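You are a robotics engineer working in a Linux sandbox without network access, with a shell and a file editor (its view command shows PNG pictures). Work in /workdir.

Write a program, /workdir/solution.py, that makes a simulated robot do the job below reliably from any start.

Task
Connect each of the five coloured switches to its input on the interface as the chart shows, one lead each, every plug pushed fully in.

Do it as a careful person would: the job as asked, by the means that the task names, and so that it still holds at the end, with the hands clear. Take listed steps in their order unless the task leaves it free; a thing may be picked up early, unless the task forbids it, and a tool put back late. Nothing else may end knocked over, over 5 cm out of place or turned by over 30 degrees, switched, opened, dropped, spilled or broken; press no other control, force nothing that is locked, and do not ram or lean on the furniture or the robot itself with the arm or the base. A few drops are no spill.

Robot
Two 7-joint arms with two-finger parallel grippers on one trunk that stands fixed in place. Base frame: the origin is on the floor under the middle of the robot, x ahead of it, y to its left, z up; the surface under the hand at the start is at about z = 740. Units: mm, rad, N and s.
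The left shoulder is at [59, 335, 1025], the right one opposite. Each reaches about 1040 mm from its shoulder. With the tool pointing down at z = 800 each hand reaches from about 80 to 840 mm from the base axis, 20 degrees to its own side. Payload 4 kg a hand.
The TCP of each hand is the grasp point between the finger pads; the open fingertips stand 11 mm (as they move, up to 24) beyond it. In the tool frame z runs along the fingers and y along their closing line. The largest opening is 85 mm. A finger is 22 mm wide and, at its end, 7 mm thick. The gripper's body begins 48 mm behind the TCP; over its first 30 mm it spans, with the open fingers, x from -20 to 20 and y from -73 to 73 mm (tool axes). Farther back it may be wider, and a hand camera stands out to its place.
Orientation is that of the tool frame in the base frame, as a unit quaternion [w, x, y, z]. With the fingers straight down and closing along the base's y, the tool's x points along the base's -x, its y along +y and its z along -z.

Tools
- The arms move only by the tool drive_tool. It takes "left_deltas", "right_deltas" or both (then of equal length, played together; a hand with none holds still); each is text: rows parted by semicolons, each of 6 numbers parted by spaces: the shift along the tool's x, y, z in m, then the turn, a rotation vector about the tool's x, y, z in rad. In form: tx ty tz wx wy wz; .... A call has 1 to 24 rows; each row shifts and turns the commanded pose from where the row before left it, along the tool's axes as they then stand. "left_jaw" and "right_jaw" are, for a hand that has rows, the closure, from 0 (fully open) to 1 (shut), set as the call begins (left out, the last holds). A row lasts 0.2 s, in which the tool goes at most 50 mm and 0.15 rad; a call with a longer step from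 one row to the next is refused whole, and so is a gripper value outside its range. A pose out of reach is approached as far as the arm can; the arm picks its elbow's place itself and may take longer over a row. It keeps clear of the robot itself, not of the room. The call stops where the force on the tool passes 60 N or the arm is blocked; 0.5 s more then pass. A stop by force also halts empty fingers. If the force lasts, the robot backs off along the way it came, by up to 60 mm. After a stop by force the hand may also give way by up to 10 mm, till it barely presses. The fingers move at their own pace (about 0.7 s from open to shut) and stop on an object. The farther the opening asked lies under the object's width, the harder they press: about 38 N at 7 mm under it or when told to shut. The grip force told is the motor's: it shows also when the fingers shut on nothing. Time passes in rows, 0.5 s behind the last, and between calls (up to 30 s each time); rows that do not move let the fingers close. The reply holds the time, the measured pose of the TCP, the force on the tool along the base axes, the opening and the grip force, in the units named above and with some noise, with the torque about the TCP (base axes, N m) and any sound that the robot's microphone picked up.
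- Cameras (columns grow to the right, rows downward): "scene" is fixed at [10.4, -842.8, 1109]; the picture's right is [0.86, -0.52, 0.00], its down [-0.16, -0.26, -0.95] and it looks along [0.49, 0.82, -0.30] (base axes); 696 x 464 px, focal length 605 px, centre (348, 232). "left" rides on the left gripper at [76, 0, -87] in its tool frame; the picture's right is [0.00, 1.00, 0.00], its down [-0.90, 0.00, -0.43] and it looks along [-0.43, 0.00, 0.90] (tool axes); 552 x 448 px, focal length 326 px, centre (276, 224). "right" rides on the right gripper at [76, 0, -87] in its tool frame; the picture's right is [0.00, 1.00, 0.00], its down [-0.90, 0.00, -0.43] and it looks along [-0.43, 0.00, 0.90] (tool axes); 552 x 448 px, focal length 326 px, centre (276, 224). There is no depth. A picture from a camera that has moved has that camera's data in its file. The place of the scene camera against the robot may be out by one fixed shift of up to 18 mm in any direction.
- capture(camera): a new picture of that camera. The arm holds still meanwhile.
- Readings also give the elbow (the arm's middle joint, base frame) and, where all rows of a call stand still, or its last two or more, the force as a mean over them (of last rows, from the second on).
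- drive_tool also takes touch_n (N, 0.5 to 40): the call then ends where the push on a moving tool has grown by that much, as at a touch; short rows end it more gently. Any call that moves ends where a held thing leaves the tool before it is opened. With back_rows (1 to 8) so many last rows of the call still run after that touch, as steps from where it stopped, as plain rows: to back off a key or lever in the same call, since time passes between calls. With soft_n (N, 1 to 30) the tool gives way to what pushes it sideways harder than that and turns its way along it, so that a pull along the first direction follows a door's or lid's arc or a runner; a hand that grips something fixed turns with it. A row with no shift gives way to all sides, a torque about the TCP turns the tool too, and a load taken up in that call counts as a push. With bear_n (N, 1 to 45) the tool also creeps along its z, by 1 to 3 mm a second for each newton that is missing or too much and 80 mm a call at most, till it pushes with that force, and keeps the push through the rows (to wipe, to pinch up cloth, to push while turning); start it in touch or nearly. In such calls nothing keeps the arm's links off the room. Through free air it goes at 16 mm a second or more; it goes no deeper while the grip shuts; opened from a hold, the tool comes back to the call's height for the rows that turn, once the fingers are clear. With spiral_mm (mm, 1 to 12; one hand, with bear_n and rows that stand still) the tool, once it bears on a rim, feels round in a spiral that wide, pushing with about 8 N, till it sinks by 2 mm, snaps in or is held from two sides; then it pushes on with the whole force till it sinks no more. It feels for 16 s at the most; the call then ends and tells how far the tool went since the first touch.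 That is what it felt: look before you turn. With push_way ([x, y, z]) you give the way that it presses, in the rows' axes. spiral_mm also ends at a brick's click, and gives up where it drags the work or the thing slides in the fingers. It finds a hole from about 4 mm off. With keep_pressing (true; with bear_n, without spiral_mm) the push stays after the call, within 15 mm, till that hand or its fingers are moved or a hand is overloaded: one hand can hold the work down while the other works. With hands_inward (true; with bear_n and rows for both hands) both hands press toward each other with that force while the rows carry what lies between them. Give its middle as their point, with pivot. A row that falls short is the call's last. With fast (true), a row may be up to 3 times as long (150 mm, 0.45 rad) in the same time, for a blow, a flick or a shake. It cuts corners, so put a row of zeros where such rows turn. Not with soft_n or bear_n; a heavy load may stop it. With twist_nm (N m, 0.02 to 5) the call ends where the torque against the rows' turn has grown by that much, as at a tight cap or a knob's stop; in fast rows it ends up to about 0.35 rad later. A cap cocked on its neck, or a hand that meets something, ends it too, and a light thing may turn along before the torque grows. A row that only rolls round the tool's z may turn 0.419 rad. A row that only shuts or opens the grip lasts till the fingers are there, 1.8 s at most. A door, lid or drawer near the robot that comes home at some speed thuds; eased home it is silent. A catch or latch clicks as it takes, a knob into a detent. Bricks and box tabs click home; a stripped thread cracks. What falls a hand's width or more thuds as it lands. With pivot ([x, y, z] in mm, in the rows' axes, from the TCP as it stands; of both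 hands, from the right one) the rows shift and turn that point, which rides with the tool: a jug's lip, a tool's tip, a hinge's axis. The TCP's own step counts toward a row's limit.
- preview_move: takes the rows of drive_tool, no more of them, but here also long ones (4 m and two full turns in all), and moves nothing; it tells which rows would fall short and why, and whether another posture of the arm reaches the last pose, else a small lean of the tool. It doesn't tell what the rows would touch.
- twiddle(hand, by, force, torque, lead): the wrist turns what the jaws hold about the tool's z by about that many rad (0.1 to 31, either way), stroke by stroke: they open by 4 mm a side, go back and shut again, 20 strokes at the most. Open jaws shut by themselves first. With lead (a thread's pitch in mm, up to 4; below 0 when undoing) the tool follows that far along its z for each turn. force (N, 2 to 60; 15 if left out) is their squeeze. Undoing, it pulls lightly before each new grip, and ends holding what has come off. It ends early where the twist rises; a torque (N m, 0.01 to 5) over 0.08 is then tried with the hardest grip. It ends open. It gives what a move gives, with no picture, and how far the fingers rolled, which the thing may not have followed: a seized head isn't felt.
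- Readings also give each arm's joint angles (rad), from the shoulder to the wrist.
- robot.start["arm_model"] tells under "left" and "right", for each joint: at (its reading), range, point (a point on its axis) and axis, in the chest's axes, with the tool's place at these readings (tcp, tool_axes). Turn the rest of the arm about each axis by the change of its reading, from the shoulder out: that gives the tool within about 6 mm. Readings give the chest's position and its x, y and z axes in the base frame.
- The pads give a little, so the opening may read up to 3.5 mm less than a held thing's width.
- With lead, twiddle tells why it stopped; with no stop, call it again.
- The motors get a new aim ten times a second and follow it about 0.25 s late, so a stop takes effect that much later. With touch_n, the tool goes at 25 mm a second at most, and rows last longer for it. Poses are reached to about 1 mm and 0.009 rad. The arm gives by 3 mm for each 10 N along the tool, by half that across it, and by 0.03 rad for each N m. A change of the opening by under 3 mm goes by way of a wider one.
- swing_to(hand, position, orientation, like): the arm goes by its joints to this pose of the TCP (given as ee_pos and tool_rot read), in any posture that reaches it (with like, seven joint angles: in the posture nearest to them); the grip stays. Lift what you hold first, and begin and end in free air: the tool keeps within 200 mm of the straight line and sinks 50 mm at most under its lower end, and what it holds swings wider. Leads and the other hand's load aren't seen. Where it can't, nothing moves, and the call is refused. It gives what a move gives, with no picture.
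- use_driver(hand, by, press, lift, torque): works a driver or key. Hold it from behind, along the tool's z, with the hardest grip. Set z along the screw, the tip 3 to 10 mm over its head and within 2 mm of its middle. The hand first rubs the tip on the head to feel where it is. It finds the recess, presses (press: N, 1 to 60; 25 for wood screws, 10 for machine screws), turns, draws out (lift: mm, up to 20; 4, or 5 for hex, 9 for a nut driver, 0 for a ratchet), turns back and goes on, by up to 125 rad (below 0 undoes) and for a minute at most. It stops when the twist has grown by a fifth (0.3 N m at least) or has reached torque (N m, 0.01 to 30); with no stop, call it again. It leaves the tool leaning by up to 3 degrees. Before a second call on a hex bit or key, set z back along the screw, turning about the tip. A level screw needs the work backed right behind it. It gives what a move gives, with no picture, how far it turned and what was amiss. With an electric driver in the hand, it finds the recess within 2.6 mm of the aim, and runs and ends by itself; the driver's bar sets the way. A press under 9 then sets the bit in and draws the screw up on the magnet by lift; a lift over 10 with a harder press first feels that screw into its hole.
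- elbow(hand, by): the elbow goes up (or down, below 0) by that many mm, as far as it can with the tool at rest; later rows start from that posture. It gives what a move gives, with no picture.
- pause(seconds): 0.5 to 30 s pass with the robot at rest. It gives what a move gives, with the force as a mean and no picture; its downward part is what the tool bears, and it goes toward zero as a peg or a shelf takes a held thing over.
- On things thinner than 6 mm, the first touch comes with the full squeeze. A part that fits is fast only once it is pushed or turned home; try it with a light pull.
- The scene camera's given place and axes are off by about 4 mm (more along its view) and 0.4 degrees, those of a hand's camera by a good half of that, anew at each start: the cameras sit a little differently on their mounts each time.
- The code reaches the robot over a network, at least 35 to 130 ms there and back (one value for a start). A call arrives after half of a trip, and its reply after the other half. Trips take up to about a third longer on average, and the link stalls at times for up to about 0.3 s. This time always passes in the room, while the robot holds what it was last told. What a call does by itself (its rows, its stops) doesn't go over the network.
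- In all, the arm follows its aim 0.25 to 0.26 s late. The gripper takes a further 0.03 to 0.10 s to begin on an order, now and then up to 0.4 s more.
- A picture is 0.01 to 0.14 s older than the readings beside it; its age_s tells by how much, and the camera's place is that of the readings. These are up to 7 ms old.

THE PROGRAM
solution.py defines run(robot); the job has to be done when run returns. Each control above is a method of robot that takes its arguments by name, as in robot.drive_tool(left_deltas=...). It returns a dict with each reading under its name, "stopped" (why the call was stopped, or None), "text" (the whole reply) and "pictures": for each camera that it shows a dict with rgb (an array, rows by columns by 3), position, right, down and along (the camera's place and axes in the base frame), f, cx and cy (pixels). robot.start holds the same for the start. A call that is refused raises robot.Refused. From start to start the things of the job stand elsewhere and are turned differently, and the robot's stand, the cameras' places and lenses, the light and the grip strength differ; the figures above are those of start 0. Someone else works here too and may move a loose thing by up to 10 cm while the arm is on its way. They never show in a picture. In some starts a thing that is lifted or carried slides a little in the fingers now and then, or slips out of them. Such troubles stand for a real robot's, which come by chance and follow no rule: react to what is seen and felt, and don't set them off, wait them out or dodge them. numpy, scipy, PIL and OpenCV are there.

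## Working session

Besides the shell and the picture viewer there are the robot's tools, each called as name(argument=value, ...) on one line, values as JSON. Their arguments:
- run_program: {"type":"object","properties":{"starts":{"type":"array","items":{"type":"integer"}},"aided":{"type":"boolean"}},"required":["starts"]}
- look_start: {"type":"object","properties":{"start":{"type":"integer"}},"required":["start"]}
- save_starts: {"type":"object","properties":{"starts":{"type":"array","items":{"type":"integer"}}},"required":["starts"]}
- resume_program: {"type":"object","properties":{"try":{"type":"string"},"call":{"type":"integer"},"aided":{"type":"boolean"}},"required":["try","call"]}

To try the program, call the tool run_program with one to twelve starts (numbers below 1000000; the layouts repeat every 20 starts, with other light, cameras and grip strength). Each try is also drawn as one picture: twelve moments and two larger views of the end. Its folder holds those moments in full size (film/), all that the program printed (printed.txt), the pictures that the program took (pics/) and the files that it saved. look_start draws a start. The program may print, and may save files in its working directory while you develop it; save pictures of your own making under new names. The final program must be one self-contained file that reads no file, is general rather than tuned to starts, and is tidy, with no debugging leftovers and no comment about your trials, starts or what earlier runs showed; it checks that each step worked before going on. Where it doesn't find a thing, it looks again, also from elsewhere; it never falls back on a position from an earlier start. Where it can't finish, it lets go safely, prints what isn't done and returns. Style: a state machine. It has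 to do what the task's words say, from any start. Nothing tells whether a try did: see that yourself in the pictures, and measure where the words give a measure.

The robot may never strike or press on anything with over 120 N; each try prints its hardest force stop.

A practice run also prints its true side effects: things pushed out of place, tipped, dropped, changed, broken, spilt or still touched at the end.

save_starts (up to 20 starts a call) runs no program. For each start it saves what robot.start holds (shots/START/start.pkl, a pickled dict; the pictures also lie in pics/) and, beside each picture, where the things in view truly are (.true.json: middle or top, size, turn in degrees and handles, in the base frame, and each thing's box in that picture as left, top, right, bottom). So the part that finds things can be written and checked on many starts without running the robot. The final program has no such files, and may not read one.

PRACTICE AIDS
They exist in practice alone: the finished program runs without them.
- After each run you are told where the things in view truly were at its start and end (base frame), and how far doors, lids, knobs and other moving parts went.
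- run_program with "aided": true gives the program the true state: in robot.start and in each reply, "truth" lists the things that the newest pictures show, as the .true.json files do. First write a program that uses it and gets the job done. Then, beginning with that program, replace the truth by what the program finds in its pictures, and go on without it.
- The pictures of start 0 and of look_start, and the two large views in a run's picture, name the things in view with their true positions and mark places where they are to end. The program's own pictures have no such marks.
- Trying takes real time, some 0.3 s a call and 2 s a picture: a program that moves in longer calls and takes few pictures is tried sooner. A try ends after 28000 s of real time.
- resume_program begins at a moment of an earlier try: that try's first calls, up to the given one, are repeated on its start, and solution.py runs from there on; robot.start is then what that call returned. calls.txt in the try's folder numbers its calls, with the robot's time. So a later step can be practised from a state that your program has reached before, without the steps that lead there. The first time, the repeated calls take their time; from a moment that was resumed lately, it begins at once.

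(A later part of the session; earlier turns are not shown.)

View /workdir/tmp/v.png

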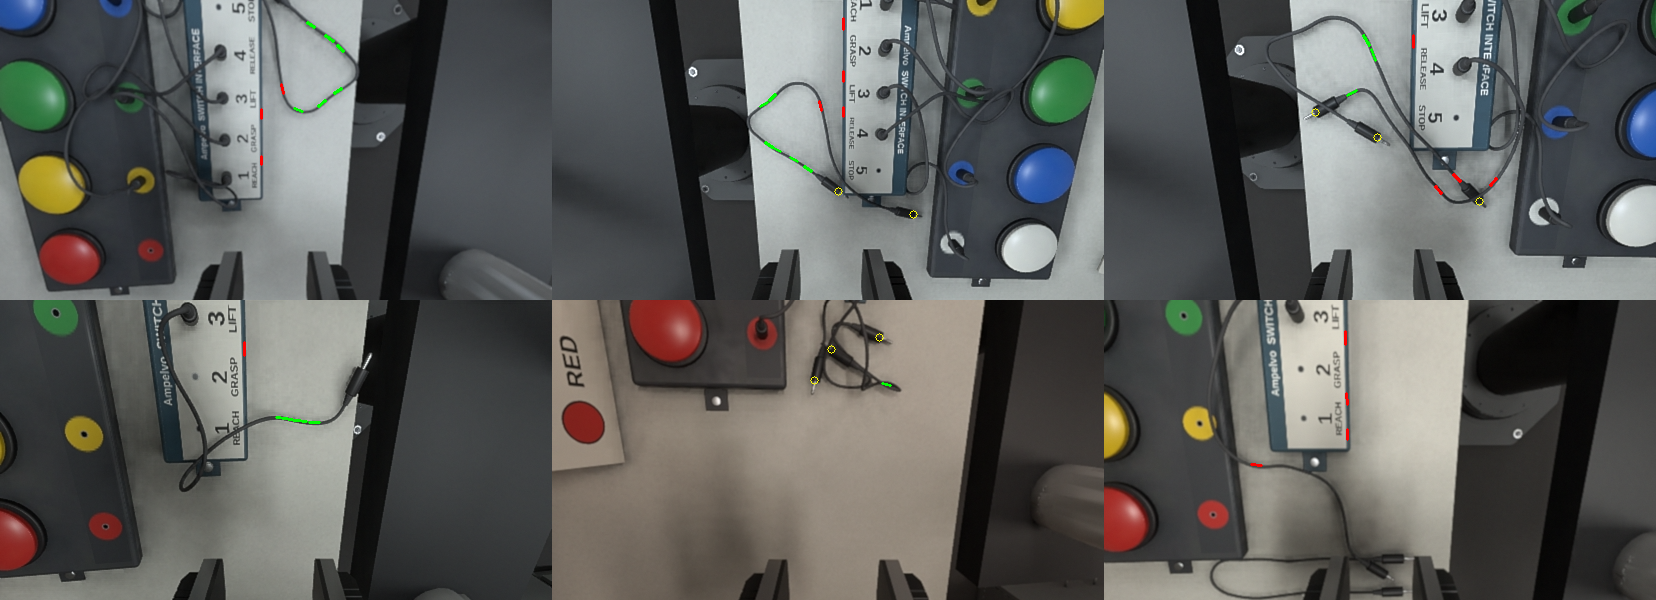

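```bash
cd /workdir; ls; wc -l src/*.py; cat build.sh; cat tmp/cfg0.py; cat src/f_job.py
```

```text
__pycache__
build.sh
kin.py
lib.py
lib0.py
lib1.py
pics
runs
shots
solution.py
src
start0
tmp
   78 src/a_head.py
  288 src/b_motion.py
  102 src/c_view.py
    4 src/c_view0.py
  148 src/d_sockets.py
  194 src/e_plugs.py
  575 src/f_job.py
   31 src/z_collect.py
   94 src/z_dev.py
    6 src/z_final.py
 1520 total
#!/bin/bash
# build.sh [tail]: lib.py = all parts; solution.py = all parts (+ tail, with tmp/cfg.py inlined)
cd /workdir; cat $(ls src/[a-y]_*.py | grep -v view0) > lib.py
{ cat lib.py; [ -n "$1" ] && sed -e '/^#CFG/r tmp/cfg.py' src/$1; } > solution.py
python -c "import solution" ; rm -f log.txt
def hook(job,name,spy):
    return False


# ---------------------------------------------------------------- the job

class Job:
    """The state machine. Each state is a method that returns the next one."""

    def __init__(self, robot):
        self.robot = robot
        self.readings = Readings(robot.start)
        self.hands = [Hand(robot, name, self.readings) for name in SIDE]
        self.switches = self.inputs = self.chart = None
        self.seated = set()         # of (colour, "input" or "switch")
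        self.unsure = set()         # those of them that have to be felt for again
        self.suspects = set()       # those of them that a pop may have come from
        self.proud = set()          # those of them that stand too high
        self.lowest = dict.fromkeys(ENDS, 1.5)      # how high the lowest plug of each row stands
        self.depths = [0.0]         # how much higher than expected the pushes have ended
        self.inspected = False
        self.colour = None          # that the lead in work is for
        self.doubted = None         # the end of it to be felt for or drawn out
        self.giver = self.taker = None
        self.plug = None            # the lying plug to be picked up next
        self.held = None            # the plug in the frame of the hand that holds it
        self.spot = None            # where the lead's loose end was laid
        self.before = None          # the table there, before it was laid
        self.failed_picks = []
        self.failures = Counter()   # of each state, since a plug last went in
        self.failed = None          # the state that failed last
        self.patience = 40

    def run(self, state):
        while state and self.failures["finish"] < 5:
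            try:
                state = state()
            except Exception as trouble:        # of whatever kind: a hand may still hold a plug
                print(f"{state.__name__}: {trouble}")
                self.failed = state.__name__
                self.failures[self.failed] += 1
                self.patience -= 1
                hopeless = self.patience <= 0 or max(self.failures.values()) >= 8 or self.failed == "finish"
                state = self.finish if hopeless else self.recover

    # -- places

    @property
    def tethered(self):
        """Whether the lead in work has its first plug in, and only that."""
        return (self.colour, "input") in self.seated and (self.colour, "switch") not in self.seated

    @property
    def end(self):
        """The end of the lead in work that goes in next."""
        return "switch" if self.tethered else "input"

    def socket(self, colour, end):
        return self.switches[colour] if end == "switch" else self.inputs[self.chart[colour]]

    def place(self, ahead, aside, height):
        """A place given from the interface's middle socket."""
        return np.array([*self.inputs[3][:2] + (ahead, aside), height])

    def aside(self, point):
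        return point[1] - self.inputs[3][1]

    def room(self, points):
        """How far these places are from the interface and the switch bank."""
        return np.minimum(distance_from(self.inputs, INTERFACE_SIZE, points),
                          distance_from(self.switches, BANK_SIZE, points))

    def meeting(self):
        """Where the plug changes hands."""
        place = self.place(-35, self.giver.side * 110, CARRY_HEIGHT)
        return place + max(NEAREST_MEETING - place[0], 0) * AHEAD

    def next_plug(self):
        """The state to go on with when both hands are empty."""
        if self.readings.popped:
            self.suspects, self.readings.popped, self.inspected = set(self.seated), False, False
        complete = len(self.seated) == len(COLOURS) * len(ENDS)
        halves = {(colour, end) for colour, end in self.seated
                  if not all((colour, other) in self.seated for other in ENDS)}
        suspects = {end for end in self.suspects if self.inspected or end[0] == self.colour}
        unsure = self.unsure & self.seated or suspects & self.seated
        if self.proud:
            return self.turn_to(min(self.proud), self.unplug)
        if unsure:
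            return self.turn_to(min(unsure), self.feel)
        if self.tethered and self.spot is not None and self.failures["pick"] < 4:
            return self.find_other_end
        if halves:
            return self.turn_to(min(halves), self.unplug)
        if self.failed == "choose_lead" and self.failures["choose_lead"] > 1:
            return self.fetch
        if not complete:
            return self.choose_lead
        return self.finish if self.inspected else self.inspect

    def turn_to(self, end, state):
        """Make that standing plug the one that a state works on."""
        if end[0] != self.colour:
            self.spot = None
        self.colour, self.doubted = end
        return state

    def set_giver(self, hand):
        self.giver, self.taker = self.hands if hand is self.hands[0] else self.hands[::-1]

    @staticmethod
    def rise(hand, height=CLEAR_HEIGHT, step=40):
        if hand.aim[0][2] < height - 15:
            hand.move([*hand.aim[0][:2], height], step=step)

    def withdraw(self, hand):
        """Lift empty fingers out from among the cables, shaking off one that catches on them."""
        for attempt in range(6):
            if not hand.move([*hand.aim[0][:2], CLEAR_HEIGHT], step=5, touch_n=3):
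                return
            pull = unit(hand.read("wrist_force") * np.array([1, 1, 0]) + 1e-3)
            hand.shift(30 * pull - 25 * UP, step=10)
        raise Trouble(f"a cable is caught on the {hand.name} hand")

    def stand_by(self, hand, aside=330):
        """Take an empty hand out of the other's way."""
        self.rise(hand, CARRY_HEIGHT - 20)
        hand.park(self.place(20, hand.side * aside, 1020))

    def lift_lead(self, hand):
        """Lift a lead by one plug until it hangs free, well to the side of the work."""
        above = np.array([*hand.aim[0][:2], HANG_HEIGHT])
        hand.move(*hand.outward(*hand.tipped(above, tool(tilt_and_yaw(hand.aim[1])[1]))), step=35)
        hand.move(*hand.outward(self.place(-15, hand.side * 440, HANG_HEIGHT), tool(0)), step=35, smooth=True)
        hand.check_hold()

    # -- states: getting to know the desk

    def survey(self):
        """Find the two rows of sockets, looking with both hands from several sides."""
        attempt = self.failures["survey"]
        left, right = self.hands
        left.park([450, 420, 1060])
        right.straighten()
        for ahead, aside in ((480, 0), (480, -180), (480, 150), (620, 0), (360, 0)):
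            view = right.look(np.array([ahead, aside, BANK_TOP]), 420 - 20 * attempt, 180, 18)
            bank = even_row(find_rings(view), (60, 120), 9)
            if bank is not None:
                break
        else:
            raise Trouble("the switch bank was not found")
        middle, views = bank[2] - [47, 0, 0], [view]
        for hand in (right, left):
            for aside, distance, yaw, lean in (
                    (-60, 270, 180, 22), (0, 290, -hand.side * 90, -15), (70, 260, 0, -10)):
                target = middle + [0, hand.side * aside, 0]
                views.append(hand.look(target, distance + 12 * attempt, yaw, lean - 3 * attempt))
            hand.park([450, middle[1] + hand.side * 400, 1040])
        self.switches, self.inputs = survey_sockets(views)
        return self.read_plan

    def read_plan(self):
        """Read the chart that stands behind the switches."""
        hand, lean = self.hands[0], 50 - 3 * self.failures["read_plan"]
        for aside, distance in ((110, 400), (0, 450), (220, 400), (-120, 450), (110, 330)):
            self.chart = read_chart(hand.look(self.place(350, aside, 850), distance, 180, lean))
            if self.chart:
                print("chart:", self.chart)
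                return self.choose_lead
        raise Trouble("the chart could not be read")

    # -- states: from the table into the socket

    def pick_cost(self, hand, plug, table):
        """How awkward a lying plug is to pick up."""
        pose = hand.pick_pose(plug)
        room = self.room(plug.face + np.outer([10, 0, -10], plug.axis)).min()
        if pose is None or room < 24:
            return np.inf
        slant = np.degrees(np.arccos(min(-pose[1][2, 2], 1)))
        failed = sum(np.linalg.norm(plug.face - place) < 15 for place in self.failed_picks)
        return (1500 * table.clutter(plug) + 6 * slant + 3 * max(50 - room, 0) + 250 * failed
                + 0.5 * abs(self.aside(plug.face)))

    def colour_rank(self, colour):
        """Switches in reach first, then inputs on the lead's own side, and of those the innermost."""
        beside = self.giver.side * self.aside(self.socket(colour, "input"))
        over_switch = np.array([*self.socket(colour, "switch")[:2], CARRY_HEIGHT])
        return self.taker.slack(over_switch, tool(0)) < -15, beside < -10, abs(beside)

    def choose_lead(self):
        """Find a free lead, the nearest and clearest first, and the colour that it is for."""
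        colours = [c for c in COLOURS if (c, "input") not in self.seated]
        attempt = self.failures["choose_lead"]
        places = [(20, 270), (20, 500)] + [(-60, 60), (200, 400), (0, 650)] * (attempt > 0)
        for hand in self.hands if self.giver is None else (self.giver, self.taker):
            self.set_giver(hand)
            if self.taker.side * self.aside(self.taker.aim[0]) < 300:
                self.stand_by(self.taker)
            for ahead, aside in places:
                target = self.place(ahead, hand.side * (aside - 15 * attempt), TABLE_TOP)
                table = TableMap(hand.look(target, 400, -hand.side * 90))
                plugs = [(self.pick_cost(hand, plug, table), plug) for plug in table.plugs()]
                cost, self.plug = min(plugs, key=lambda p: p[0], default=(np.inf, None))
                if cost < MOST_AWKWARD:
                    self.colour = min(colours, key=self.colour_rank)
                    return self.clear_socket
        raise Trouble("no free lead was found")

    def clear_socket(self):
        """Move cables off the next socket, so that the plug does not come to sit on one."""
        hand, socket = self.giver, self.socket(self.colour, self.end)
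        for length in (50, 66, 82):
            cable = cable_across(hand.look(socket, 240, -hand.side * 90), socket)
            if cable is None:
                break
            self.wipe(hand, self.best_stroke(socket, *cable, length))
        return self.pick

    def best_stroke(self, socket, normal, offset, length):
        """The stroke over a socket, clear of plugs and switches, that leaves a cable farthest off."""
        strokes = np.arange(-14, length + 1, 4)[:, None] * direction(np.arange(0, 360, 15))[:, None]
        places = socket + strokes
        blocked = places[..., 0] > min(ring[0] for ring in self.switches.values()) + 30
        if socket[2] < self.inputs[3][2]:
            blocked |= distance_from(self.inputs, INTERFACE_SIZE, places) < 13
        for end in self.seated:
            blocked |= np.linalg.norm((places - self.socket(*end))[..., :2], axis=-1) < 22
        left_at = np.abs(offset + LASTING_SHIFT * strokes @ normal)
        left_at[(blocked.cumsum(1) > 0) | (np.arange(strokes.shape[1]) < 6)] = -1
        way, steps = np.unravel_index(left_at.argmax(), left_at.shape)
        return places[way, [0, steps]]

    def wipe(self, hand, stroke):
        """Push a cable aside with shut fingers, just over the surface."""
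        start, end = stroke + FINGER_REACH * UP
        hand.move([*start[:2], CLEAR_HEIGHT], tool(-hand.side * 90), gap=0)
        hand.move(start + 32 * UP, step=25)
        hand.move(start - 3 * UP, step=4, touch_n=3)
        if hand.aim[0][2] < start[2] + 5:
            hand.shift(1.2 * UP, step=3)
            hand.shift(end - start, step=5, touch_n=4)
            hand.shift(-12 * unit(end - start) + 6 * UP, step=10)
        self.withdraw(hand)

    def pick(self):
        """Pick a lying plug up by the front of its barrel."""
        hand, middle = self.giver, middle_of(self.plug)
        self.failed_picks.append(self.plug.face)
        first = hand.look(middle, 260, heading(-self.plug.axis), roll=18, gap=PICK_GAP)
        near = [p for p in TableMap(first).plugs() if np.linalg.norm(middle_of(p) - middle) < 15]
        if not near or hand.pick_pose(near[0]) is None:
            raise Trouble("the plug is no longer where it was")
        pos, rot = hand.pick_pose(near[0])
        hand.move(pos + 75 * UP, rot, step=40, rest=1)
        plug, contrast = fit_lying_plug(near[0], [first, hand.picture()])
        if min(contrast) < LEAST_CONTRAST or hand.pick_pose(plug) is None:
            raise Trouble("the plug is no longer where it was")
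        pos, rot = hand.pick_pose(plug)
        hand.pinch(pos, rot)
        hand.check_hold()
        self.held = to_tool(plug, [*hand.pose[0][:2], pos[2]], rot)
        hand.move(*hand.outward(np.array([*pos[:2], CARRY_HEIGHT]), rot), step=35)
        hand.straighten()
        hand.check_hold()
        self.failed_picks.pop()
        return self.hand_over if self.tethered else self.lay_out

    def clear_spot(self, hand, table):
        """A place for the loose end, and the way from there toward the socket."""
        socket = self.socket(self.colour, "input")
        spots = np.array([self.place(ahead, hand.side * aside, TABLE_TOP + BARREL_RADIUS)
                          for ahead in range(-70, 61, 10) for aside in range(200, 341, 10)])
        ways = unit((socket - [20, 0, 0] - spots) * [1, 1, 0])
        trails = spots[:, None] + ways[:, None] * np.arange(-45, 46, 15)[:, None]
        free = np.minimum(table.clearance(trails), self.room(trails)).min(1)

        def merit(k):
            stretch = np.linalg.norm((spots[k] - socket)[:2])
            cramped = max(hand.crowding(spots[k] + HANG_LENGTH * UP, tool(0)) - 60, 0)
            return min(free[k], 45) - 0.2 * (cramped + abs(stretch - TETHER))

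        best = max(range(len(spots)), key=merit)
        return spots[best], ways[best]

    def lay_out(self):
        """Lift the whole lead and lay its loose end down where it can be found again."""
        hand = self.giver
        self.lift_lead(hand)
        self.before = TableMap(hand.picture())
        self.spot, way = self.clear_spot(hand, self.before)
        start, rot = (self.spot - (OVERHANG + RUN_UP) * way) * [1, 1, 0], tool(heading(way))
        hand.move(*hand.tipped(start + HANG_HEIGHT * UP, rot), step=30, smooth=True)
        # A shallow first stretch makes the plug trail; a steep one may push it ahead, pin first.
        touching = start + (TABLE_TOP + HANG_LENGTH - 10) * UP
        end = start + np.linalg.norm((self.meeting() - start)[:2]) * way + (CARRY_HEIGHT + 30) * UP
        hand.follow([touching, touching + 110 * way - 35 * UP, end], hand.tipped(end, rot)[1], step=28)
        hand.straighten()
        hand.check_hold()
        return self.hand_over

    def hand_over(self):
        """The other hand takes the plug from behind, along its axis."""
        giver, taker = self.giver, self.taker
        rot = tool(-giver.side * 90, -45)
        giver.move(self.meeting() - rot @ self.held.face, rot, step=35, rest=1)
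        giver.check_hold()
        pos, rot = giver.pose
        plug = to_base(self.held, pos, rot)
        rear = self.held.face - 0.75 * BARREL_LENGTH * self.held.axis
        play = TAKE_PLAY + 2 * self.failures["hand_over"]
        pos, rot = pos + rot @ [FINGER_HALF_WIDTH + play + FINGER_REACH, 0, rear[2]], -rot[:, ::-1]
        taker.move(pos - 70 * rot[:, 2], rot, gap=TAKE_GAP)
        taker.move(pos, step=20)
        taker.settle()
        giver.check_hold()
        taker.grip(0)
        taker.check_hold()
        self.held = to_tool(plug, *taker.pose)
        giver.grip(TAKE_GAP)
        giver.shift(-50 * giver.aim[1][:, 2], step=25)
        taker.check_hold()
        return self.measure

    def measure(self):
        """See with the free hand's camera how the plug sits in the fingers."""
        giver, taker = self.giver, self.taker
        rot = tool(giver.side * 90, -45) @ turn(UP, 90 * giver.side * (1 if self.end == "switch" else -1))
        taker.move(self.meeting() - rot @ self.held.face, rot, step=35)
        taker.check_hold()
        guess, views = to_base(self.held, *taker.pose), []
        for lean, roll in ((-45, 16), (-22, 10), (-55, 22), (-35, 0)):
            views.append(giver.look(self.meeting(), 150, -giver.side * 90, lean, -giver.side * roll, step=40))
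            plug, contrast = fit_plug(guess, views, taker.pose[1][:, 0], (5, 6, 0), (15, 0), length=9)
            if np.sum(contrast) > 0.64 and max(contrast) > LEAST_CONTRAST:
                self.held = to_tool(plug, *taker.pose)
                self.stand_by(giver, max(330, 260 + giver.side * self.aside(self.socket(self.colour, self.end))))
                return self.insert
        raise Trouble("the held plug was not made out")

    def insert(self):
        """Push the plug into its socket, feeling for the hole, until it snaps home."""
        hand, socket = self.taker, self.socket(self.colour, self.end)
        rot = tool(PUSH_YAW[self.end], np.degrees(np.arctan2(self.held.axis[0], self.held.axis[2])))
        home = socket - rot @ self.held.face
        span = (socket - self.socket(self.colour, "input")) * [1, 1, 0]
        short = span * max(1 - LONGEST_SPAN / (np.linalg.norm(span) + 1), 0)
        hand.move([*(home - short)[:2], CARRY_HEIGHT], rot, step=35)
        hand.move(home + (PIN_LENGTH + 4) * UP, step=25)
        hand.settle()
        hand.check_hold()
        reply = hand.drive([hand.aim] * 2, bear_n=PUSH_FORCE, spiral_mm=4 + min(self.failures["insert"], 3),
                           push_way=list(self.held.axis))
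        depth = hand.pose[0][2] - home[2]
        if not heard(reply, "snap") or depth > 4:
            raise Trouble("the plug did not go home")
        self.depths.append(depth)
        return self.seat

    def seat(self):
        """Let go of the plug, and feel whether it is fully in."""
        hand, end = self.taker, self.end
        place = self.socket(self.colour, end).copy()
        place[1] = to_base(self.held, *hand.pose).face[1]
        self.seated.add((self.colour, end))
        self.unsure.add((self.colour, end))
        self.inspected = False
        hand.grip(RELEASE_GAP)
        # Going out sideways slips the cable from the fingers' joints, where it could be caught.
        out = hand.aim[0] + SIDESTEP * direction(PUSH_YAW[end])
        hand.follow([out + 4 * UP, [*out[:2], place[2] + BARREL_BACK + FINGER_REACH + 6]], hand.aim[1])
        # A kinked cable may keep the fingers off the barrel: a push as deep as the others counts too.
        went_home = self.depths[-1] < np.median(self.depths[:-1]) + 1.2
        return self.press(hand, end, place, np.inf if went_home else 1.3)

    def press(self, hand, end, place, tolerance):
        """Press on the back of a standing plug's barrel, and go on by how high it stands."""
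        back, rot = place + (BARREL_BACK + FINGER_REACH) * UP, tool(PUSH_YAW[end])
        hand.move(back + 6 * UP, rot, step=10)
        hand.settle()
        hand.grip(PRESS_GAP)
        hand.drive([hand.aim] * 8, bear_n=SEAT_FORCE)
        forced_apart = hand.gap - PRESS_GAP         # by the rounded edge of the barrel
        height = hand.pose[0][2] - back[2] + 0.7 * forced_apart
        self.unsure.discard((self.colour, end))
        self.suspects.discard((self.colour, end))
        hand.grip(RELEASE_GAP)
        hand.follow([back + 3 * UP, back + SIDESTEP * rot[:, 0] + 12 * UP], rot)
        self.withdraw(hand)
        self.stand_by(hand)
        if forced_apart < 2:
            if height < -5:
                self.seated.discard((self.colour, end))
                self.suspects.clear()
                raise Trouble(f"the {self.colour} lead's {end} plug did not stay in")
            self.lowest[end] = min(height, self.lowest[end])
        if height > self.lowest[end] + tolerance:
            self.proud.add((self.colour, end))
            self.suspects.clear()
            raise Trouble(f"the {self.colour} lead's {end} plug stands too high")
        self.failures.clear()
        return self.next_plug()

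    def find_other_end(self):
        """Find the loose plug of the lead whose first plug is seated: the one that is new there."""
        hand, socket = self.giver, self.socket(self.colour, "input")
        way = unit((socket - self.spot) * [1, 1, 0])

        def misfit(plug):
            offset = (plug.face - self.spot) * [1, 1, 0]
            offset -= way * np.clip(offset @ way, 0, 80)
            return np.linalg.norm(offset) + abs(wrap(heading(-plug.axis) - heading(way)))

        for target in (self.spot + 30 * way, self.place(-70, hand.side * 100, TABLE_TOP),
                       self.place(0, hand.side * 340, TABLE_TOP)):
            table = TableMap(hand.look(target, 340, -hand.side * 90))
            new = sorted((p for p in table.plugs() if self.before.was_without(p) and self.room(p.face) > 0
                          and np.linalg.norm(p.face - socket) < HANG_LENGTH), key=misfit)
            is_plain = len(new) == 1 or (new and misfit(new[0]) < min(misfit(new[1]) - 40, 80))
            if is_plain and self.pick_cost(hand, new[0], table) < MOST_AWKWARD:
                self.plug = new[0]
                return self.clear_socket
        self.spot = None
        raise Trouble(f"the loose end of the {self.colour} lead cannot be picked up")

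    def inspect(self):
        """See that every plug still stands on its socket."""
        hand = self.hands[0]
        self.stand_by(self.hands[1], 400)
        views = [hand.look(self.place(40, aside, INTERFACE_TOP), 260, 180, 38) for aside in (-70, 70)]
        for end in self.seated:
            socket = self.socket(*end)
            gaps = [shows_gap(view, socket) for view in views if view.shows(socket, 20)]
            if gaps and all(gaps):
                self.unsure.add(end)
        self.inspected = True
        return self.next_plug()

    # -- states: when something has gone wrong

    def recover(self):
        """Part the hands, and go on from what they still hold."""
        if self.chart is None:
            return self.survey if self.inputs is None else self.read_plan
        holder = next((hand for hand in (self.giver, self.taker) if hand.holds_plug), None)
        for hand in (self.taker, self.giver):
            if self.failed == "recover" and hand.aim[0][2] > CARRY_HEIGHT - 40:
                hand.straighten()
            if hand is not holder:
                hand.grip(PICK_GAP)
                if hand.aim[0][2] < CLEAR_HEIGHT and abs(self.aside(hand.aim[0])) < 280:
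                    hand.shift(-60 * hand.aim[1][:, 2], step=25)
                self.stand_by(hand)
        if holder is None:
            return self.next_plug()
        self.rise(holder, CARRY_HEIGHT, step=20)
        holder.straighten()
        if self.failed in ("unplug", "draw_out"):
            return self.draw_out
        if self.failures[self.failed] % 3:
            if self.failed == "insert":
                return self.measure
            if self.failed == "hand_over" and holder is self.giver:
                return self.hand_over
        return self.put_down

    def fetch(self):
        """Drag a lead whose plugs cannot be picked up into the open by its cable."""
        choices = []
        for hand in self.hands:
            for ahead, aside in ((-50, 100), (20, 320)):
                table = TableMap(hand.look(self.place(ahead, hand.side * aside, TABLE_TOP), 360, -hand.side * 90))
                choices += [(self.pick_cost(hand, piece, table) - 2 * min(self.room(piece.face), 100), hand, piece)
                            for piece in table.cables() if hand.side * self.aside(piece.face) > -40]
            self.stand_by(hand)
        cost, hand, piece = min(choices, key=lambda choice: choice[0], default=(np.inf, None, None))
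        if cost > MOST_AWKWARD:
            raise Trouble("no cable lies free on the table")
        self.set_giver(hand)
        self.failed_picks.append(piece.face)
        pos, rot = hand.pick_pose(piece)
        hand.move(*hand.outward(np.array([*pos[:2], CLEAR_HEIGHT]), rot), gap=PICK_GAP)
        hand.move(pos + 75 * UP, step=35)
        hand.pinch(pos, rot)
        goal = self.place(-30, hand.side * min(abs(self.aside(pos)) + 220, 450), pos[2] + 100)
        if not hand.move(pos + 50 * UP, step=5, touch_n=4):
            hand.move(*hand.tipped(goal, rot), step=5, touch_n=4)
        hand.grip(PICK_GAP)
        self.withdraw(hand)
        return self.choose_lead

    def come_over(self, height):
        """Bring the nearer hand down round the doubted plug, its fingertips to that height."""
        socket, rot = self.socket(self.colour, self.doubted), tool(PUSH_YAW[self.doubted])
        hand, other = sorted(self.hands, key=lambda hand: -hand.side * self.aside(socket))
        self.stand_by(other, 400)
        pos = socket + (height + FINGER_REACH) * UP
        hand.move([*pos[:2], CLEAR_HEIGHT], rot, gap=RELEASE_GAP)
        hand.move(socket + (BARREL_LENGTH + RELIEF_LENGTH + FINGER_REACH + 5) * UP, step=25)
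        hand.settle()
        if hand.move(pos, step=5, touch_n=8):
            raise Trouble("something is in the fingers' way")
        return hand

    def feel(self):
        """Feel for a plug that may have come out."""
        hand = self.come_over(BARREL_BACK + 6)
        return self.press(hand, self.doubted, self.socket(self.colour, self.doubted), 2.8)

    def unplug(self):
        """Take hold of a plug that stands too high, or whose lead has to be started again."""
        hand = self.come_over(PICK_LENGTH)
        self.held = Plug(np.array([0, 0, FINGER_REACH + PICK_LENGTH]), UP)
        hand.grip(0)
        if hand.gap > BARREL_RADIUS:
            hand.check_hold()
        else:                       # it has come out already
            hand.grip(RELEASE_GAP)
            self.rise(hand)
            self.stand_by(hand)
        return self.draw_out

    def draw_out(self):
        """Pull that plug out of its socket."""
        popped = self.readings.popped
        for hand in self.hands:
            if hand.holds_plug:
                self.rise(hand, INTERFACE_TOP + 75, step=8)
                hand.check_hold()
        self.readings.popped = popped
        self.seated.discard((self.colour, self.doubted))
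        self.proud.discard((self.colour, self.doubted))
        return self.put_down

    def carry_off(self, hand, attempt):
        """Bring a held plug down to just over the table, beside the work."""
        if not self.tethered:
            spot = self.place(-20, hand.side * 230, TABLE_TOP)
            if attempt == 0:
                self.lift_lead(hand)
        elif self.spot is None or attempt > 0:
            spot = self.place(-20, np.copysign(200, self.aside(self.socket(self.colour, "input"))), TABLE_TOP)
        else:
            spot = self.spot
        self.rise(hand, CARRY_HEIGHT, step=25)
        side = np.sign(self.aside(spot))
        rot = tool(side * 90, -45) if self.held.axis[2] > 0.7 else tool(-side * 90)
        pos = spot - rot @ self.held.face
        hand.move(*hand.tipped(pos + 155 * UP, rot), step=30)
        hand.move(*hand.tipped(pos + 30 * UP, rot), step=25)

    def put_down(self):
        """Set down what a hand holds and let go: where it is, if it cannot be carried off."""
        attempt = self.failures["put_down"] + self.failures["finish"]
        for hand in self.hands:
            if hand.holds_plug:
                if attempt < 2:
                    self.carry_off(hand, attempt)
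                if attempt < 4:
                    hand.move([*hand.aim[0][:2], TABLE_TOP], step=4, touch_n=3)
                hand.grip(TAKE_GAP)
                self.rise(hand)
                self.stand_by(hand)
        return self.next_plug()

    def finish(self):
        """Leave the hands empty and clear of the work."""
        if self.inputs is not None:
            self.put_down()
            for hand in self.hands:
                self.stand_by(hand, 400)
        return None

    def report(self):
        undone = [f"the {colour} lead's {end} plug is not fully in" for colour in COLOURS for end in ENDS
                  if (colour, end) not in self.seated - self.proud]
        print("not done: " + "; ".join(undone) if undone else "all five switches are connected")
```

```bash
cd /workdir; cat src/a_head.py src/b_motion.py
```

```text
"""Connect five coloured switches to the inputs of a switch interface, as the chart shows.

The plugs lie flat and the sockets face up, so both hands work on every plug: one picks it
up from above by the front of its barrel, the other takes it from behind, along its axis,
and pushes it home. Lengths are in mm, angles in degrees, places in the base frame.
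"""
import itertools
import re
from collections import Counter, namedtuple

import cv2
import numpy as np
from scipy.ndimage import map_coordinates
from scipy.optimize import least_squares
from scipy.spatial.transform import Rotation

AHEAD, UP = np.array([1.0, 0.0, 0.0]), np.array([0.0, 0.0, 1.0])
SIDE = {"left": 1, "right": -1}

# The robot.
FULL_GAP = 85.0
FINGER_REACH = 24.3             # from the TCP to the tips of nearly shut fingers
FINGER_HALF_WIDTH = 11.0
CAMERA_MOUNT = np.array([76.0, 0.0, -87.0])
MOUNT_SPREAD = np.array([2.5, 2.5, 6.0, 0.3, 0.3, 0.3])
CLEAR_VIEW = 11.0               # lean of the tool at which the finger-free view points down
WRIST_BEHIND_TCP = 310.0
WRIST_RANGE = (262.0, 715.0)    # distances of the wrist from the shoulder that the elbow allows
FOREARM = 314.0
STEEPEST_ELBOW = (88.0, 412.0)  # out from and over the shoulder; any steeper, the arm may flip over
NEAREST_MEETING = 380.0         # ahead of the robot, where both arms have room

# A jack plug. Its place is the middle of the barrel's face, its axis points along the pin.
PIN_LENGTH = 14.0
PIN_RADIUS = 1.75
BARREL_LENGTH = 24.0
BARREL_RADIUS = 6.0
BARREL_BACK = 23.5              # where fingers round the strain relief come to rest on it
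RELIEF_LENGTH = 11.0
RELIEF_RADII = (3.5, 2.3)
CABLE_RADIUS = 1.4
Plug = namedtuple("Plug", "face axis")

# The desk. The heights are rough; they are measured before anything depends on them.
TABLE_TOP = 740.0
BANK_TOP = 765.0
INTERFACE_TOP = 775.0
RING_RADIUS = 13.0
HUES = {"red": 0, "yellow": 48, "green": 125, "blue": 218}
COLOURS = (*HUES, "white")
ENDS = ("input", "switch")      # of a lead, in the order in which they go in
INTERFACE_SIZE = (42.0, 31.0, 142.0)    # before, behind and to each side of the middle socket
BANK_SIZE = (32.0, 125.0, 237.0)
LEAST_CONTRAST = 0.27           # of a plug's outline, where a plug is expected
SURE_CONTRAST = 0.345           # and where none is

# Handling.
PICK_GAP = 26.0
PICK_LENGTH = 10.0              # of the barrel, between the fingers that pick it up
PICK_DEPTH = 5.3                # of their tips below its axis
TAKE_GAP = 35.0
RELEASE_GAP = 24.0
PRESS_GAP = 7.5                 # passes the strain relief, but not the barrel
SIDESTEP = 32.0                 # takes the open fingers clear of a standing plug's cable
TAKE_PLAY = 3.0                 # between the fingers of the two hands
CARRY_HEIGHT = 920.0            # keeps a held plug over the seated ones
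CLEAR_HEIGHT = 970.0            # keeps the fingers over their cables too
HANG_LENGTH = 420.0             # from the hand that has picked up a plug to the tip of the other
HANG_HEIGHT = TABLE_TOP + HANG_LENGTH + 45
OVERHANG = 55.0                 # of that plug beside the hand
RUN_UP = 45.0                   # over which it is drawn along the table to its place
TETHER = 240.0                  # from its seated partner, at which a loose plug is best laid
LONGEST_SPAN = 235.0            # from its seated partner, at which a plug can be carried high
LASTING_SHIFT = 0.25            # the part of a push that a springy cable keeps
PUSH_FORCE = 20.0
SEAT_FORCE = 8.0
PUSH_YAW = {"input": 180.0, "switch": 0.0}      # keeps the camera off the other row of plugs
MOST_AWKWARD = 900.0            # pick cost above which a plug is left alone


# ---------------------------------------------------------------- geometry

def unit(v):
    v = np.asarray(v, float)
    return v / np.linalg.norm(v, axis=-1, keepdims=True)


def wrap(angle):
    return (angle + 180.0) % 360.0 - 180.0


def heading(v):
    return np.degrees(np.arctan2(v[1], v[0]))


def direction(yaw, rise=0.0):
    yaw, rise = np.broadcast_arrays(np.radians(yaw), np.radians(rise))
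    return np.stack([np.cos(yaw) * np.cos(rise), np.sin(yaw) * np.cos(rise), np.sin(rise)], -1)


def turn(axis, angle):
    return Rotation.from_rotvec(np.radians(angle) * np.asarray(axis, float)).as_matrix()


def angle_between(a, b):
    return np.degrees(Rotation.from_matrix(a.T @ b).magnitude())


def tool(yaw, lean=0.0):
    """Fingers down, the camera toward `yaw`, the wrist leaning that way by `lean`."""
    return turn(UP, yaw) @ np.diag([1.0, -1.0, -1.0]) @ turn([0, 1, 0], -lean)


def tilt_and_yaw(rot):
    """Split an orientation into a tilt (rotation vector) after an upright tool's yaw."""
    axis = np.cross(-UP, rot[:, 2])
    sine = np.linalg.norm(axis)
    tilt = axis * np.arctan2(sine, -rot[2, 2]) / max(sine, 1e-9)
    return tilt, heading(Rotation.from_rotvec(-tilt).as_matrix() @ rot[:, 0])


# ---------------------------------------------------------------- the arms

class Trouble(Exception):
    """A step did not work out."""


class Readings(dict):
    """The newest readings, and whether a plug has been heard to pop out of its socket."""

    popped = False

    def take(self, reply):
        self.update(reply)
        self.popped |= heard(reply, "pop")
        return reply


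def heard(reply, sound):
    return bool(re.search(rf"heard.*\b{sound}", reply["text"]))


class Hand:
    """One arm with its gripper and camera."""

    def __init__(self, robot, name, readings):
        self.robot, self.name, self.readings = robot, name, readings
        self.side = SIDE[name]
        chest = np.array(robot.start["chest axes"]).T
        shoulder = robot.start["arm_model"][name]["point"][1]
        self.shoulder = chest @ shoulder + robot.start["chest position"]
        self.mount_error = np.zeros(6)
        self.aim = self.pose        # where the hand is meant to be
        self.sent = self.pose       # estimate of the commanded pose, which the rows start from

    def read(self, what):
        return self.readings[f"{self.name}_{what}"]

    @property
    def pose(self):
        w, x, y, z = self.read("tool_rot")
        return np.array(self.read("ee_pos")), Rotation.from_quat([x, y, z, w]).as_matrix()

    @property
    def gap(self):
        return self.read("finger_gap")

    @property
    def holds_plug(self):
        return self.read("grasp_force") > 10 and abs(self.gap - 2 * BARREL_RADIUS) < 3.5

    def wrist(self, pos, rot):
        """Where the wrist is in this pose, from the shoulder."""
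        return pos - WRIST_BEHIND_TCP * rot[:, 2] - self.shoulder

    def slack(self, pos, rot):
        """How far the wrist stays from the limits of its reach in this pose."""
        span = np.linalg.norm(self.wrist(pos, rot))
        return min(span - WRIST_RANGE[0], WRIST_RANGE[1] - span)

    def crowding(self, pos, rot):
        """How much farther ahead this pose has to be to keep the upper arm off the vertical."""
        ahead, aside, height = self.wrist(pos, rot)
        least = STEEPEST_ELBOW[0] + np.sqrt(max(FOREARM ** 2 - (height - STEEPEST_ELBOW[1]) ** 2, 0))
        return max(np.sqrt(max(least ** 2 - aside ** 2, 0)) - ahead, 0)

    def outward(self, pos, rot):
        return pos + self.crowding(pos, rot) * AHEAD, rot

    def tipped(self, pos, rot):
        """That pose, leaning toward or away from the shoulder as far as the arm needs."""
        hinge = unit(np.cross(UP, pos - self.shoulder))
        return pos, max((turn(hinge, tip) @ rot for tip in sorted(range(-30, 11, 5), key=abs)),
                        key=lambda rot: min(self.slack(pos, rot) - 25, 0) - self.crowding(pos, rot))

    def drive(self, poses, gap=None, **options):
        """Go through these poses, one a row. Returns the last reply."""
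        for first in range(0, len(poses), 24):
            rows, (pos, rot) = [], self.sent
            for to_pos, to_rot in poses[first:first + 24]:
                spin = Rotation.from_matrix(rot.T @ to_rot).as_rotvec()
                rows.append(" ".join(f"{v:.6f}" for v in (*rot.T @ (to_pos - pos) / 1000, *spin)))
                pos, rot = to_pos, to_rot
            call = {f"{self.name}_deltas": "; ".join(rows), **options}
            if gap is not None:
                call[f"{self.name}_jaw"] = 1 - gap / FULL_GAP
            reply = self.readings.take(self.robot.drive_tool(**call))
            self.aim = pos, rot
            if reply["stopped"] or "bear_n" in options or not self.is_at(pos, rot, 8, 3):
                self.aim = self.sent = self.pose
                break
            now_pos, now_rot = self.pose
            half = Rotation.from_matrix(rot.T @ now_rot).as_rotvec() / 2
            self.sent = (pos + now_pos) / 2, rot @ Rotation.from_rotvec(half).as_matrix()
        return reply

    def is_at(self, pos, rot, shift, angle):
        now_pos, now_rot = self.pose
        return np.linalg.norm(now_pos - pos) < shift and angle_between(now_rot, rot) < angle

    def wrist_roll(self):
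        """The camera's yaw from the arm's own heading, counted on past half a turn."""
        pos, rot = self.aim
        roll = tilt_and_yaw(rot)[1] - heading(pos - self.shoulder)
        joint = -self.side * np.degrees(self.read("joint angles")[6])
        return joint + wrap(roll - joint)

    def line(self, pos, rot, step, twist, smooth=False):
        """Poses on the way there: as straight as the shoulder allows, turning as the wrist does."""
        from_pos, from_rot = self.aim
        (from_tilt, from_yaw), (tilt, yaw) = tilt_and_yaw(from_rot), tilt_and_yaw(rot)
        spin = wrap(yaw - from_yaw)
        swing = wrap(heading(pos - self.shoulder) - heading(from_pos - self.shoulder))
        roll = self.wrist_roll() + spin - swing
        if abs(roll) > (225 if abs(spin - swing) < 25 else 190):
            spin -= 360 * np.sign(roll)
        allowed = max(self.crowding(from_pos, from_rot), self.crowding(pos, rot))

        def pose_at(part):
            tilted = Rotation.from_rotvec(from_tilt + part * (tilt - from_tilt)).as_matrix()
            at, turned = from_pos + part * (pos - from_pos), tilted @ tool(from_yaw + part * spin)
            return at + max(self.crowding(at, turned) - allowed, 0) * AHEAD, turned

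        places, turns = zip(*map(pose_at, np.linspace(0, 1, 21)))
        length = 20 * np.linalg.norm(np.diff(places, axis=0), axis=1).max()
        sweep = 20 * np.radians(max(map(angle_between, turns, turns[1:])))
        count = int(max(length / step, sweep / twist)) + 1
        if smooth:
            return [pose_at(part) for part in np.sin(np.linspace(0, np.pi / 2, max(3 * count // 2, 16) + 1)[1:]) ** 2]
        return [pose_at(k / count) for k in range(1, count + 1)]

    def move(self, pos, rot=None, step=None, rest=0, smooth=False, **options):
        """Go straight to a pose, and rest there for some rows. Tells whether a touch ended it.

        Without a step (per row), the move is a brisk one of an empty hand through free air.
        A smooth one sets off and stops gently, so that a hanging lead does not begin to swing.
        """
        pos = np.asarray(pos, float)
        rot = self.aim[1] if rot is None else rot
        if step is None:
            options["fast"] = True
        for _ in range(3):
            poses = self.line(pos, rot, *((75, 0.17) if step is None else (step, 0.12)), smooth)
            stopped = self.drive(poses + [(pos, rot)] * rest, **options)["stopped"]
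            if stopped and "left the tool" in stopped and self.holds_plug:
                continue
            if stopped and "touch_n" in options:
                return True
            if self.is_at(pos, rot, 8, 3):
                return False
            if stopped:
                break
        raise Trouble(f"the {self.name} hand did not get to {np.round(pos)}")

    def settle(self):
        """Make up for what the arm has stopped short of its aim."""
        pos, rot = self.aim
        miss = pos - self.pose[0]
        if np.linalg.norm(miss) > 1.2:
            self.drive([(pos + miss / 3, rot)])
            self.aim = pos, rot

    def swing(self, pos, rot, roll):
        """Go to a pose by the joints, the elbow over the arm. Tells whether that could be done."""
        like = np.radians([-self.side * heading(pos - self.shoulder), 23, 0, 92, 0, 70,
                           -self.side * np.clip(roll, -160, 160)])
        try:
            self.readings.take(self.robot.swing_to(
                hand=self.name, position=pos.tolist(), like=like.tolist(),
                orientation=np.roll(Rotation.from_matrix(rot).as_quat(), 1).tolist()))
        except self.robot.Refused:
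            return False
        self.aim = self.sent = self.pose
        return True

    def straighten(self):
        """Bring the elbow back over the arm if it has wandered round the shoulder."""
        joints = np.array(self.read("joint angles"))
        if joints[1] > 0 and abs(joints[2]) < 1.2 and np.abs(joints[::2]).max() < 2.9:
            return
        if not self.swing(*self.aim, self.wrist_roll()):
            self.readings.take(self.robot.elbow(hand=self.name, by=150))
            self.aim = self.sent = self.pose

    def park(self, pos):
        """Wait at a place to the side, the camera toward the middle."""
        pos, rot = self.outward(np.asarray(pos, float), tool(-self.side * 90))
        is_wound_up = self.side * self.wrist_roll() > 100
        if not (is_wound_up and self.swing(pos, rot, -self.side * 90)):
            self.move(pos, rot)
            self.straighten()

    def shift(self, offset, **options):
        return self.move(self.aim[0] + offset, **options)

    def follow(self, places, rot, step=10, **options):
        """Go through some places in one call, turning to `rot` on the way to the last."""
        poses, start = [], self.aim
        for k, pos in enumerate(places, 1):
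            poses += self.line(pos, rot if k == len(places) else self.aim[1], step, 0.1)
            self.aim = poses[-1]
        self.aim = start
        if self.drive(poses, **options)["stopped"]:
            raise Trouble(f"the {self.name} hand was stopped")

    def grip(self, gap):
        return self.drive([self.aim], gap=gap)

    def picture(self):
        reply = self.readings.take(self.robot.capture(camera=self.name))
        return View(reply["pictures"][self.name], self)

    def look(self, target, distance, yaw, lean=0.0, roll=0.0, **options):
        """A picture of a place from above, or from a camera leaning toward `yaw` or beside it."""
        hinge = unit(np.cross(UP, target - self.shoulder))
        for tip in sorted(range(-40, 41, 5), key=abs):
            swing = turn(hinge, tip) @ turn(direction(yaw), roll)
            rot = swing @ tool(yaw, lean - CLEAR_VIEW)
            pos = target + distance * swing @ direction(yaw, 90 - lean) - rot @ CAMERA_MOUNT
            if self.slack(pos, rot) > 0 and not self.crowding(pos, rot):
                self.move(pos, rot, rest=1, **options)
                return self.picture()
        raise Trouble(f"the {self.name} hand cannot look at {np.round(target)}")

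    def pick_pose(self, plug):
        """The most upright pose round the front of a lying plug, the camera over its cable."""
        grip = plug.face - PICK_LENGTH * plug.axis
        slants = itertools.product(range(-9, 25, 3), (0, -4, 4, -8, 8))
        for lean, roll in sorted(slants, key=lambda s: abs(s[0]) + 4 * abs(s[1])):
            rot = tool(heading(-plug.axis), lean) @ turn([1, 0, 0], roll)
            pos = grip - rot @ [FINGER_HALF_WIDTH, 0, FINGER_REACH - PICK_DEPTH]
            if self.slack(pos, rot) > 0:
                return pos, rot
        return None

    def pinch(self, pos, rot):
        """Go down to a pose at the table, feeling for the table's top, and shut the fingers."""
        self.move(pos + 9 * UP, rot, step=25)
        self.settle()
        if self.move(pos - 3 * UP, step=3, touch_n=3):
            self.shift(0.8 * UP, step=3)
        self.grip(0)

    def check_hold(self):
        if not self.holds_plug:
            raise Trouble(f"the {self.name} hand does not hold the plug")
```

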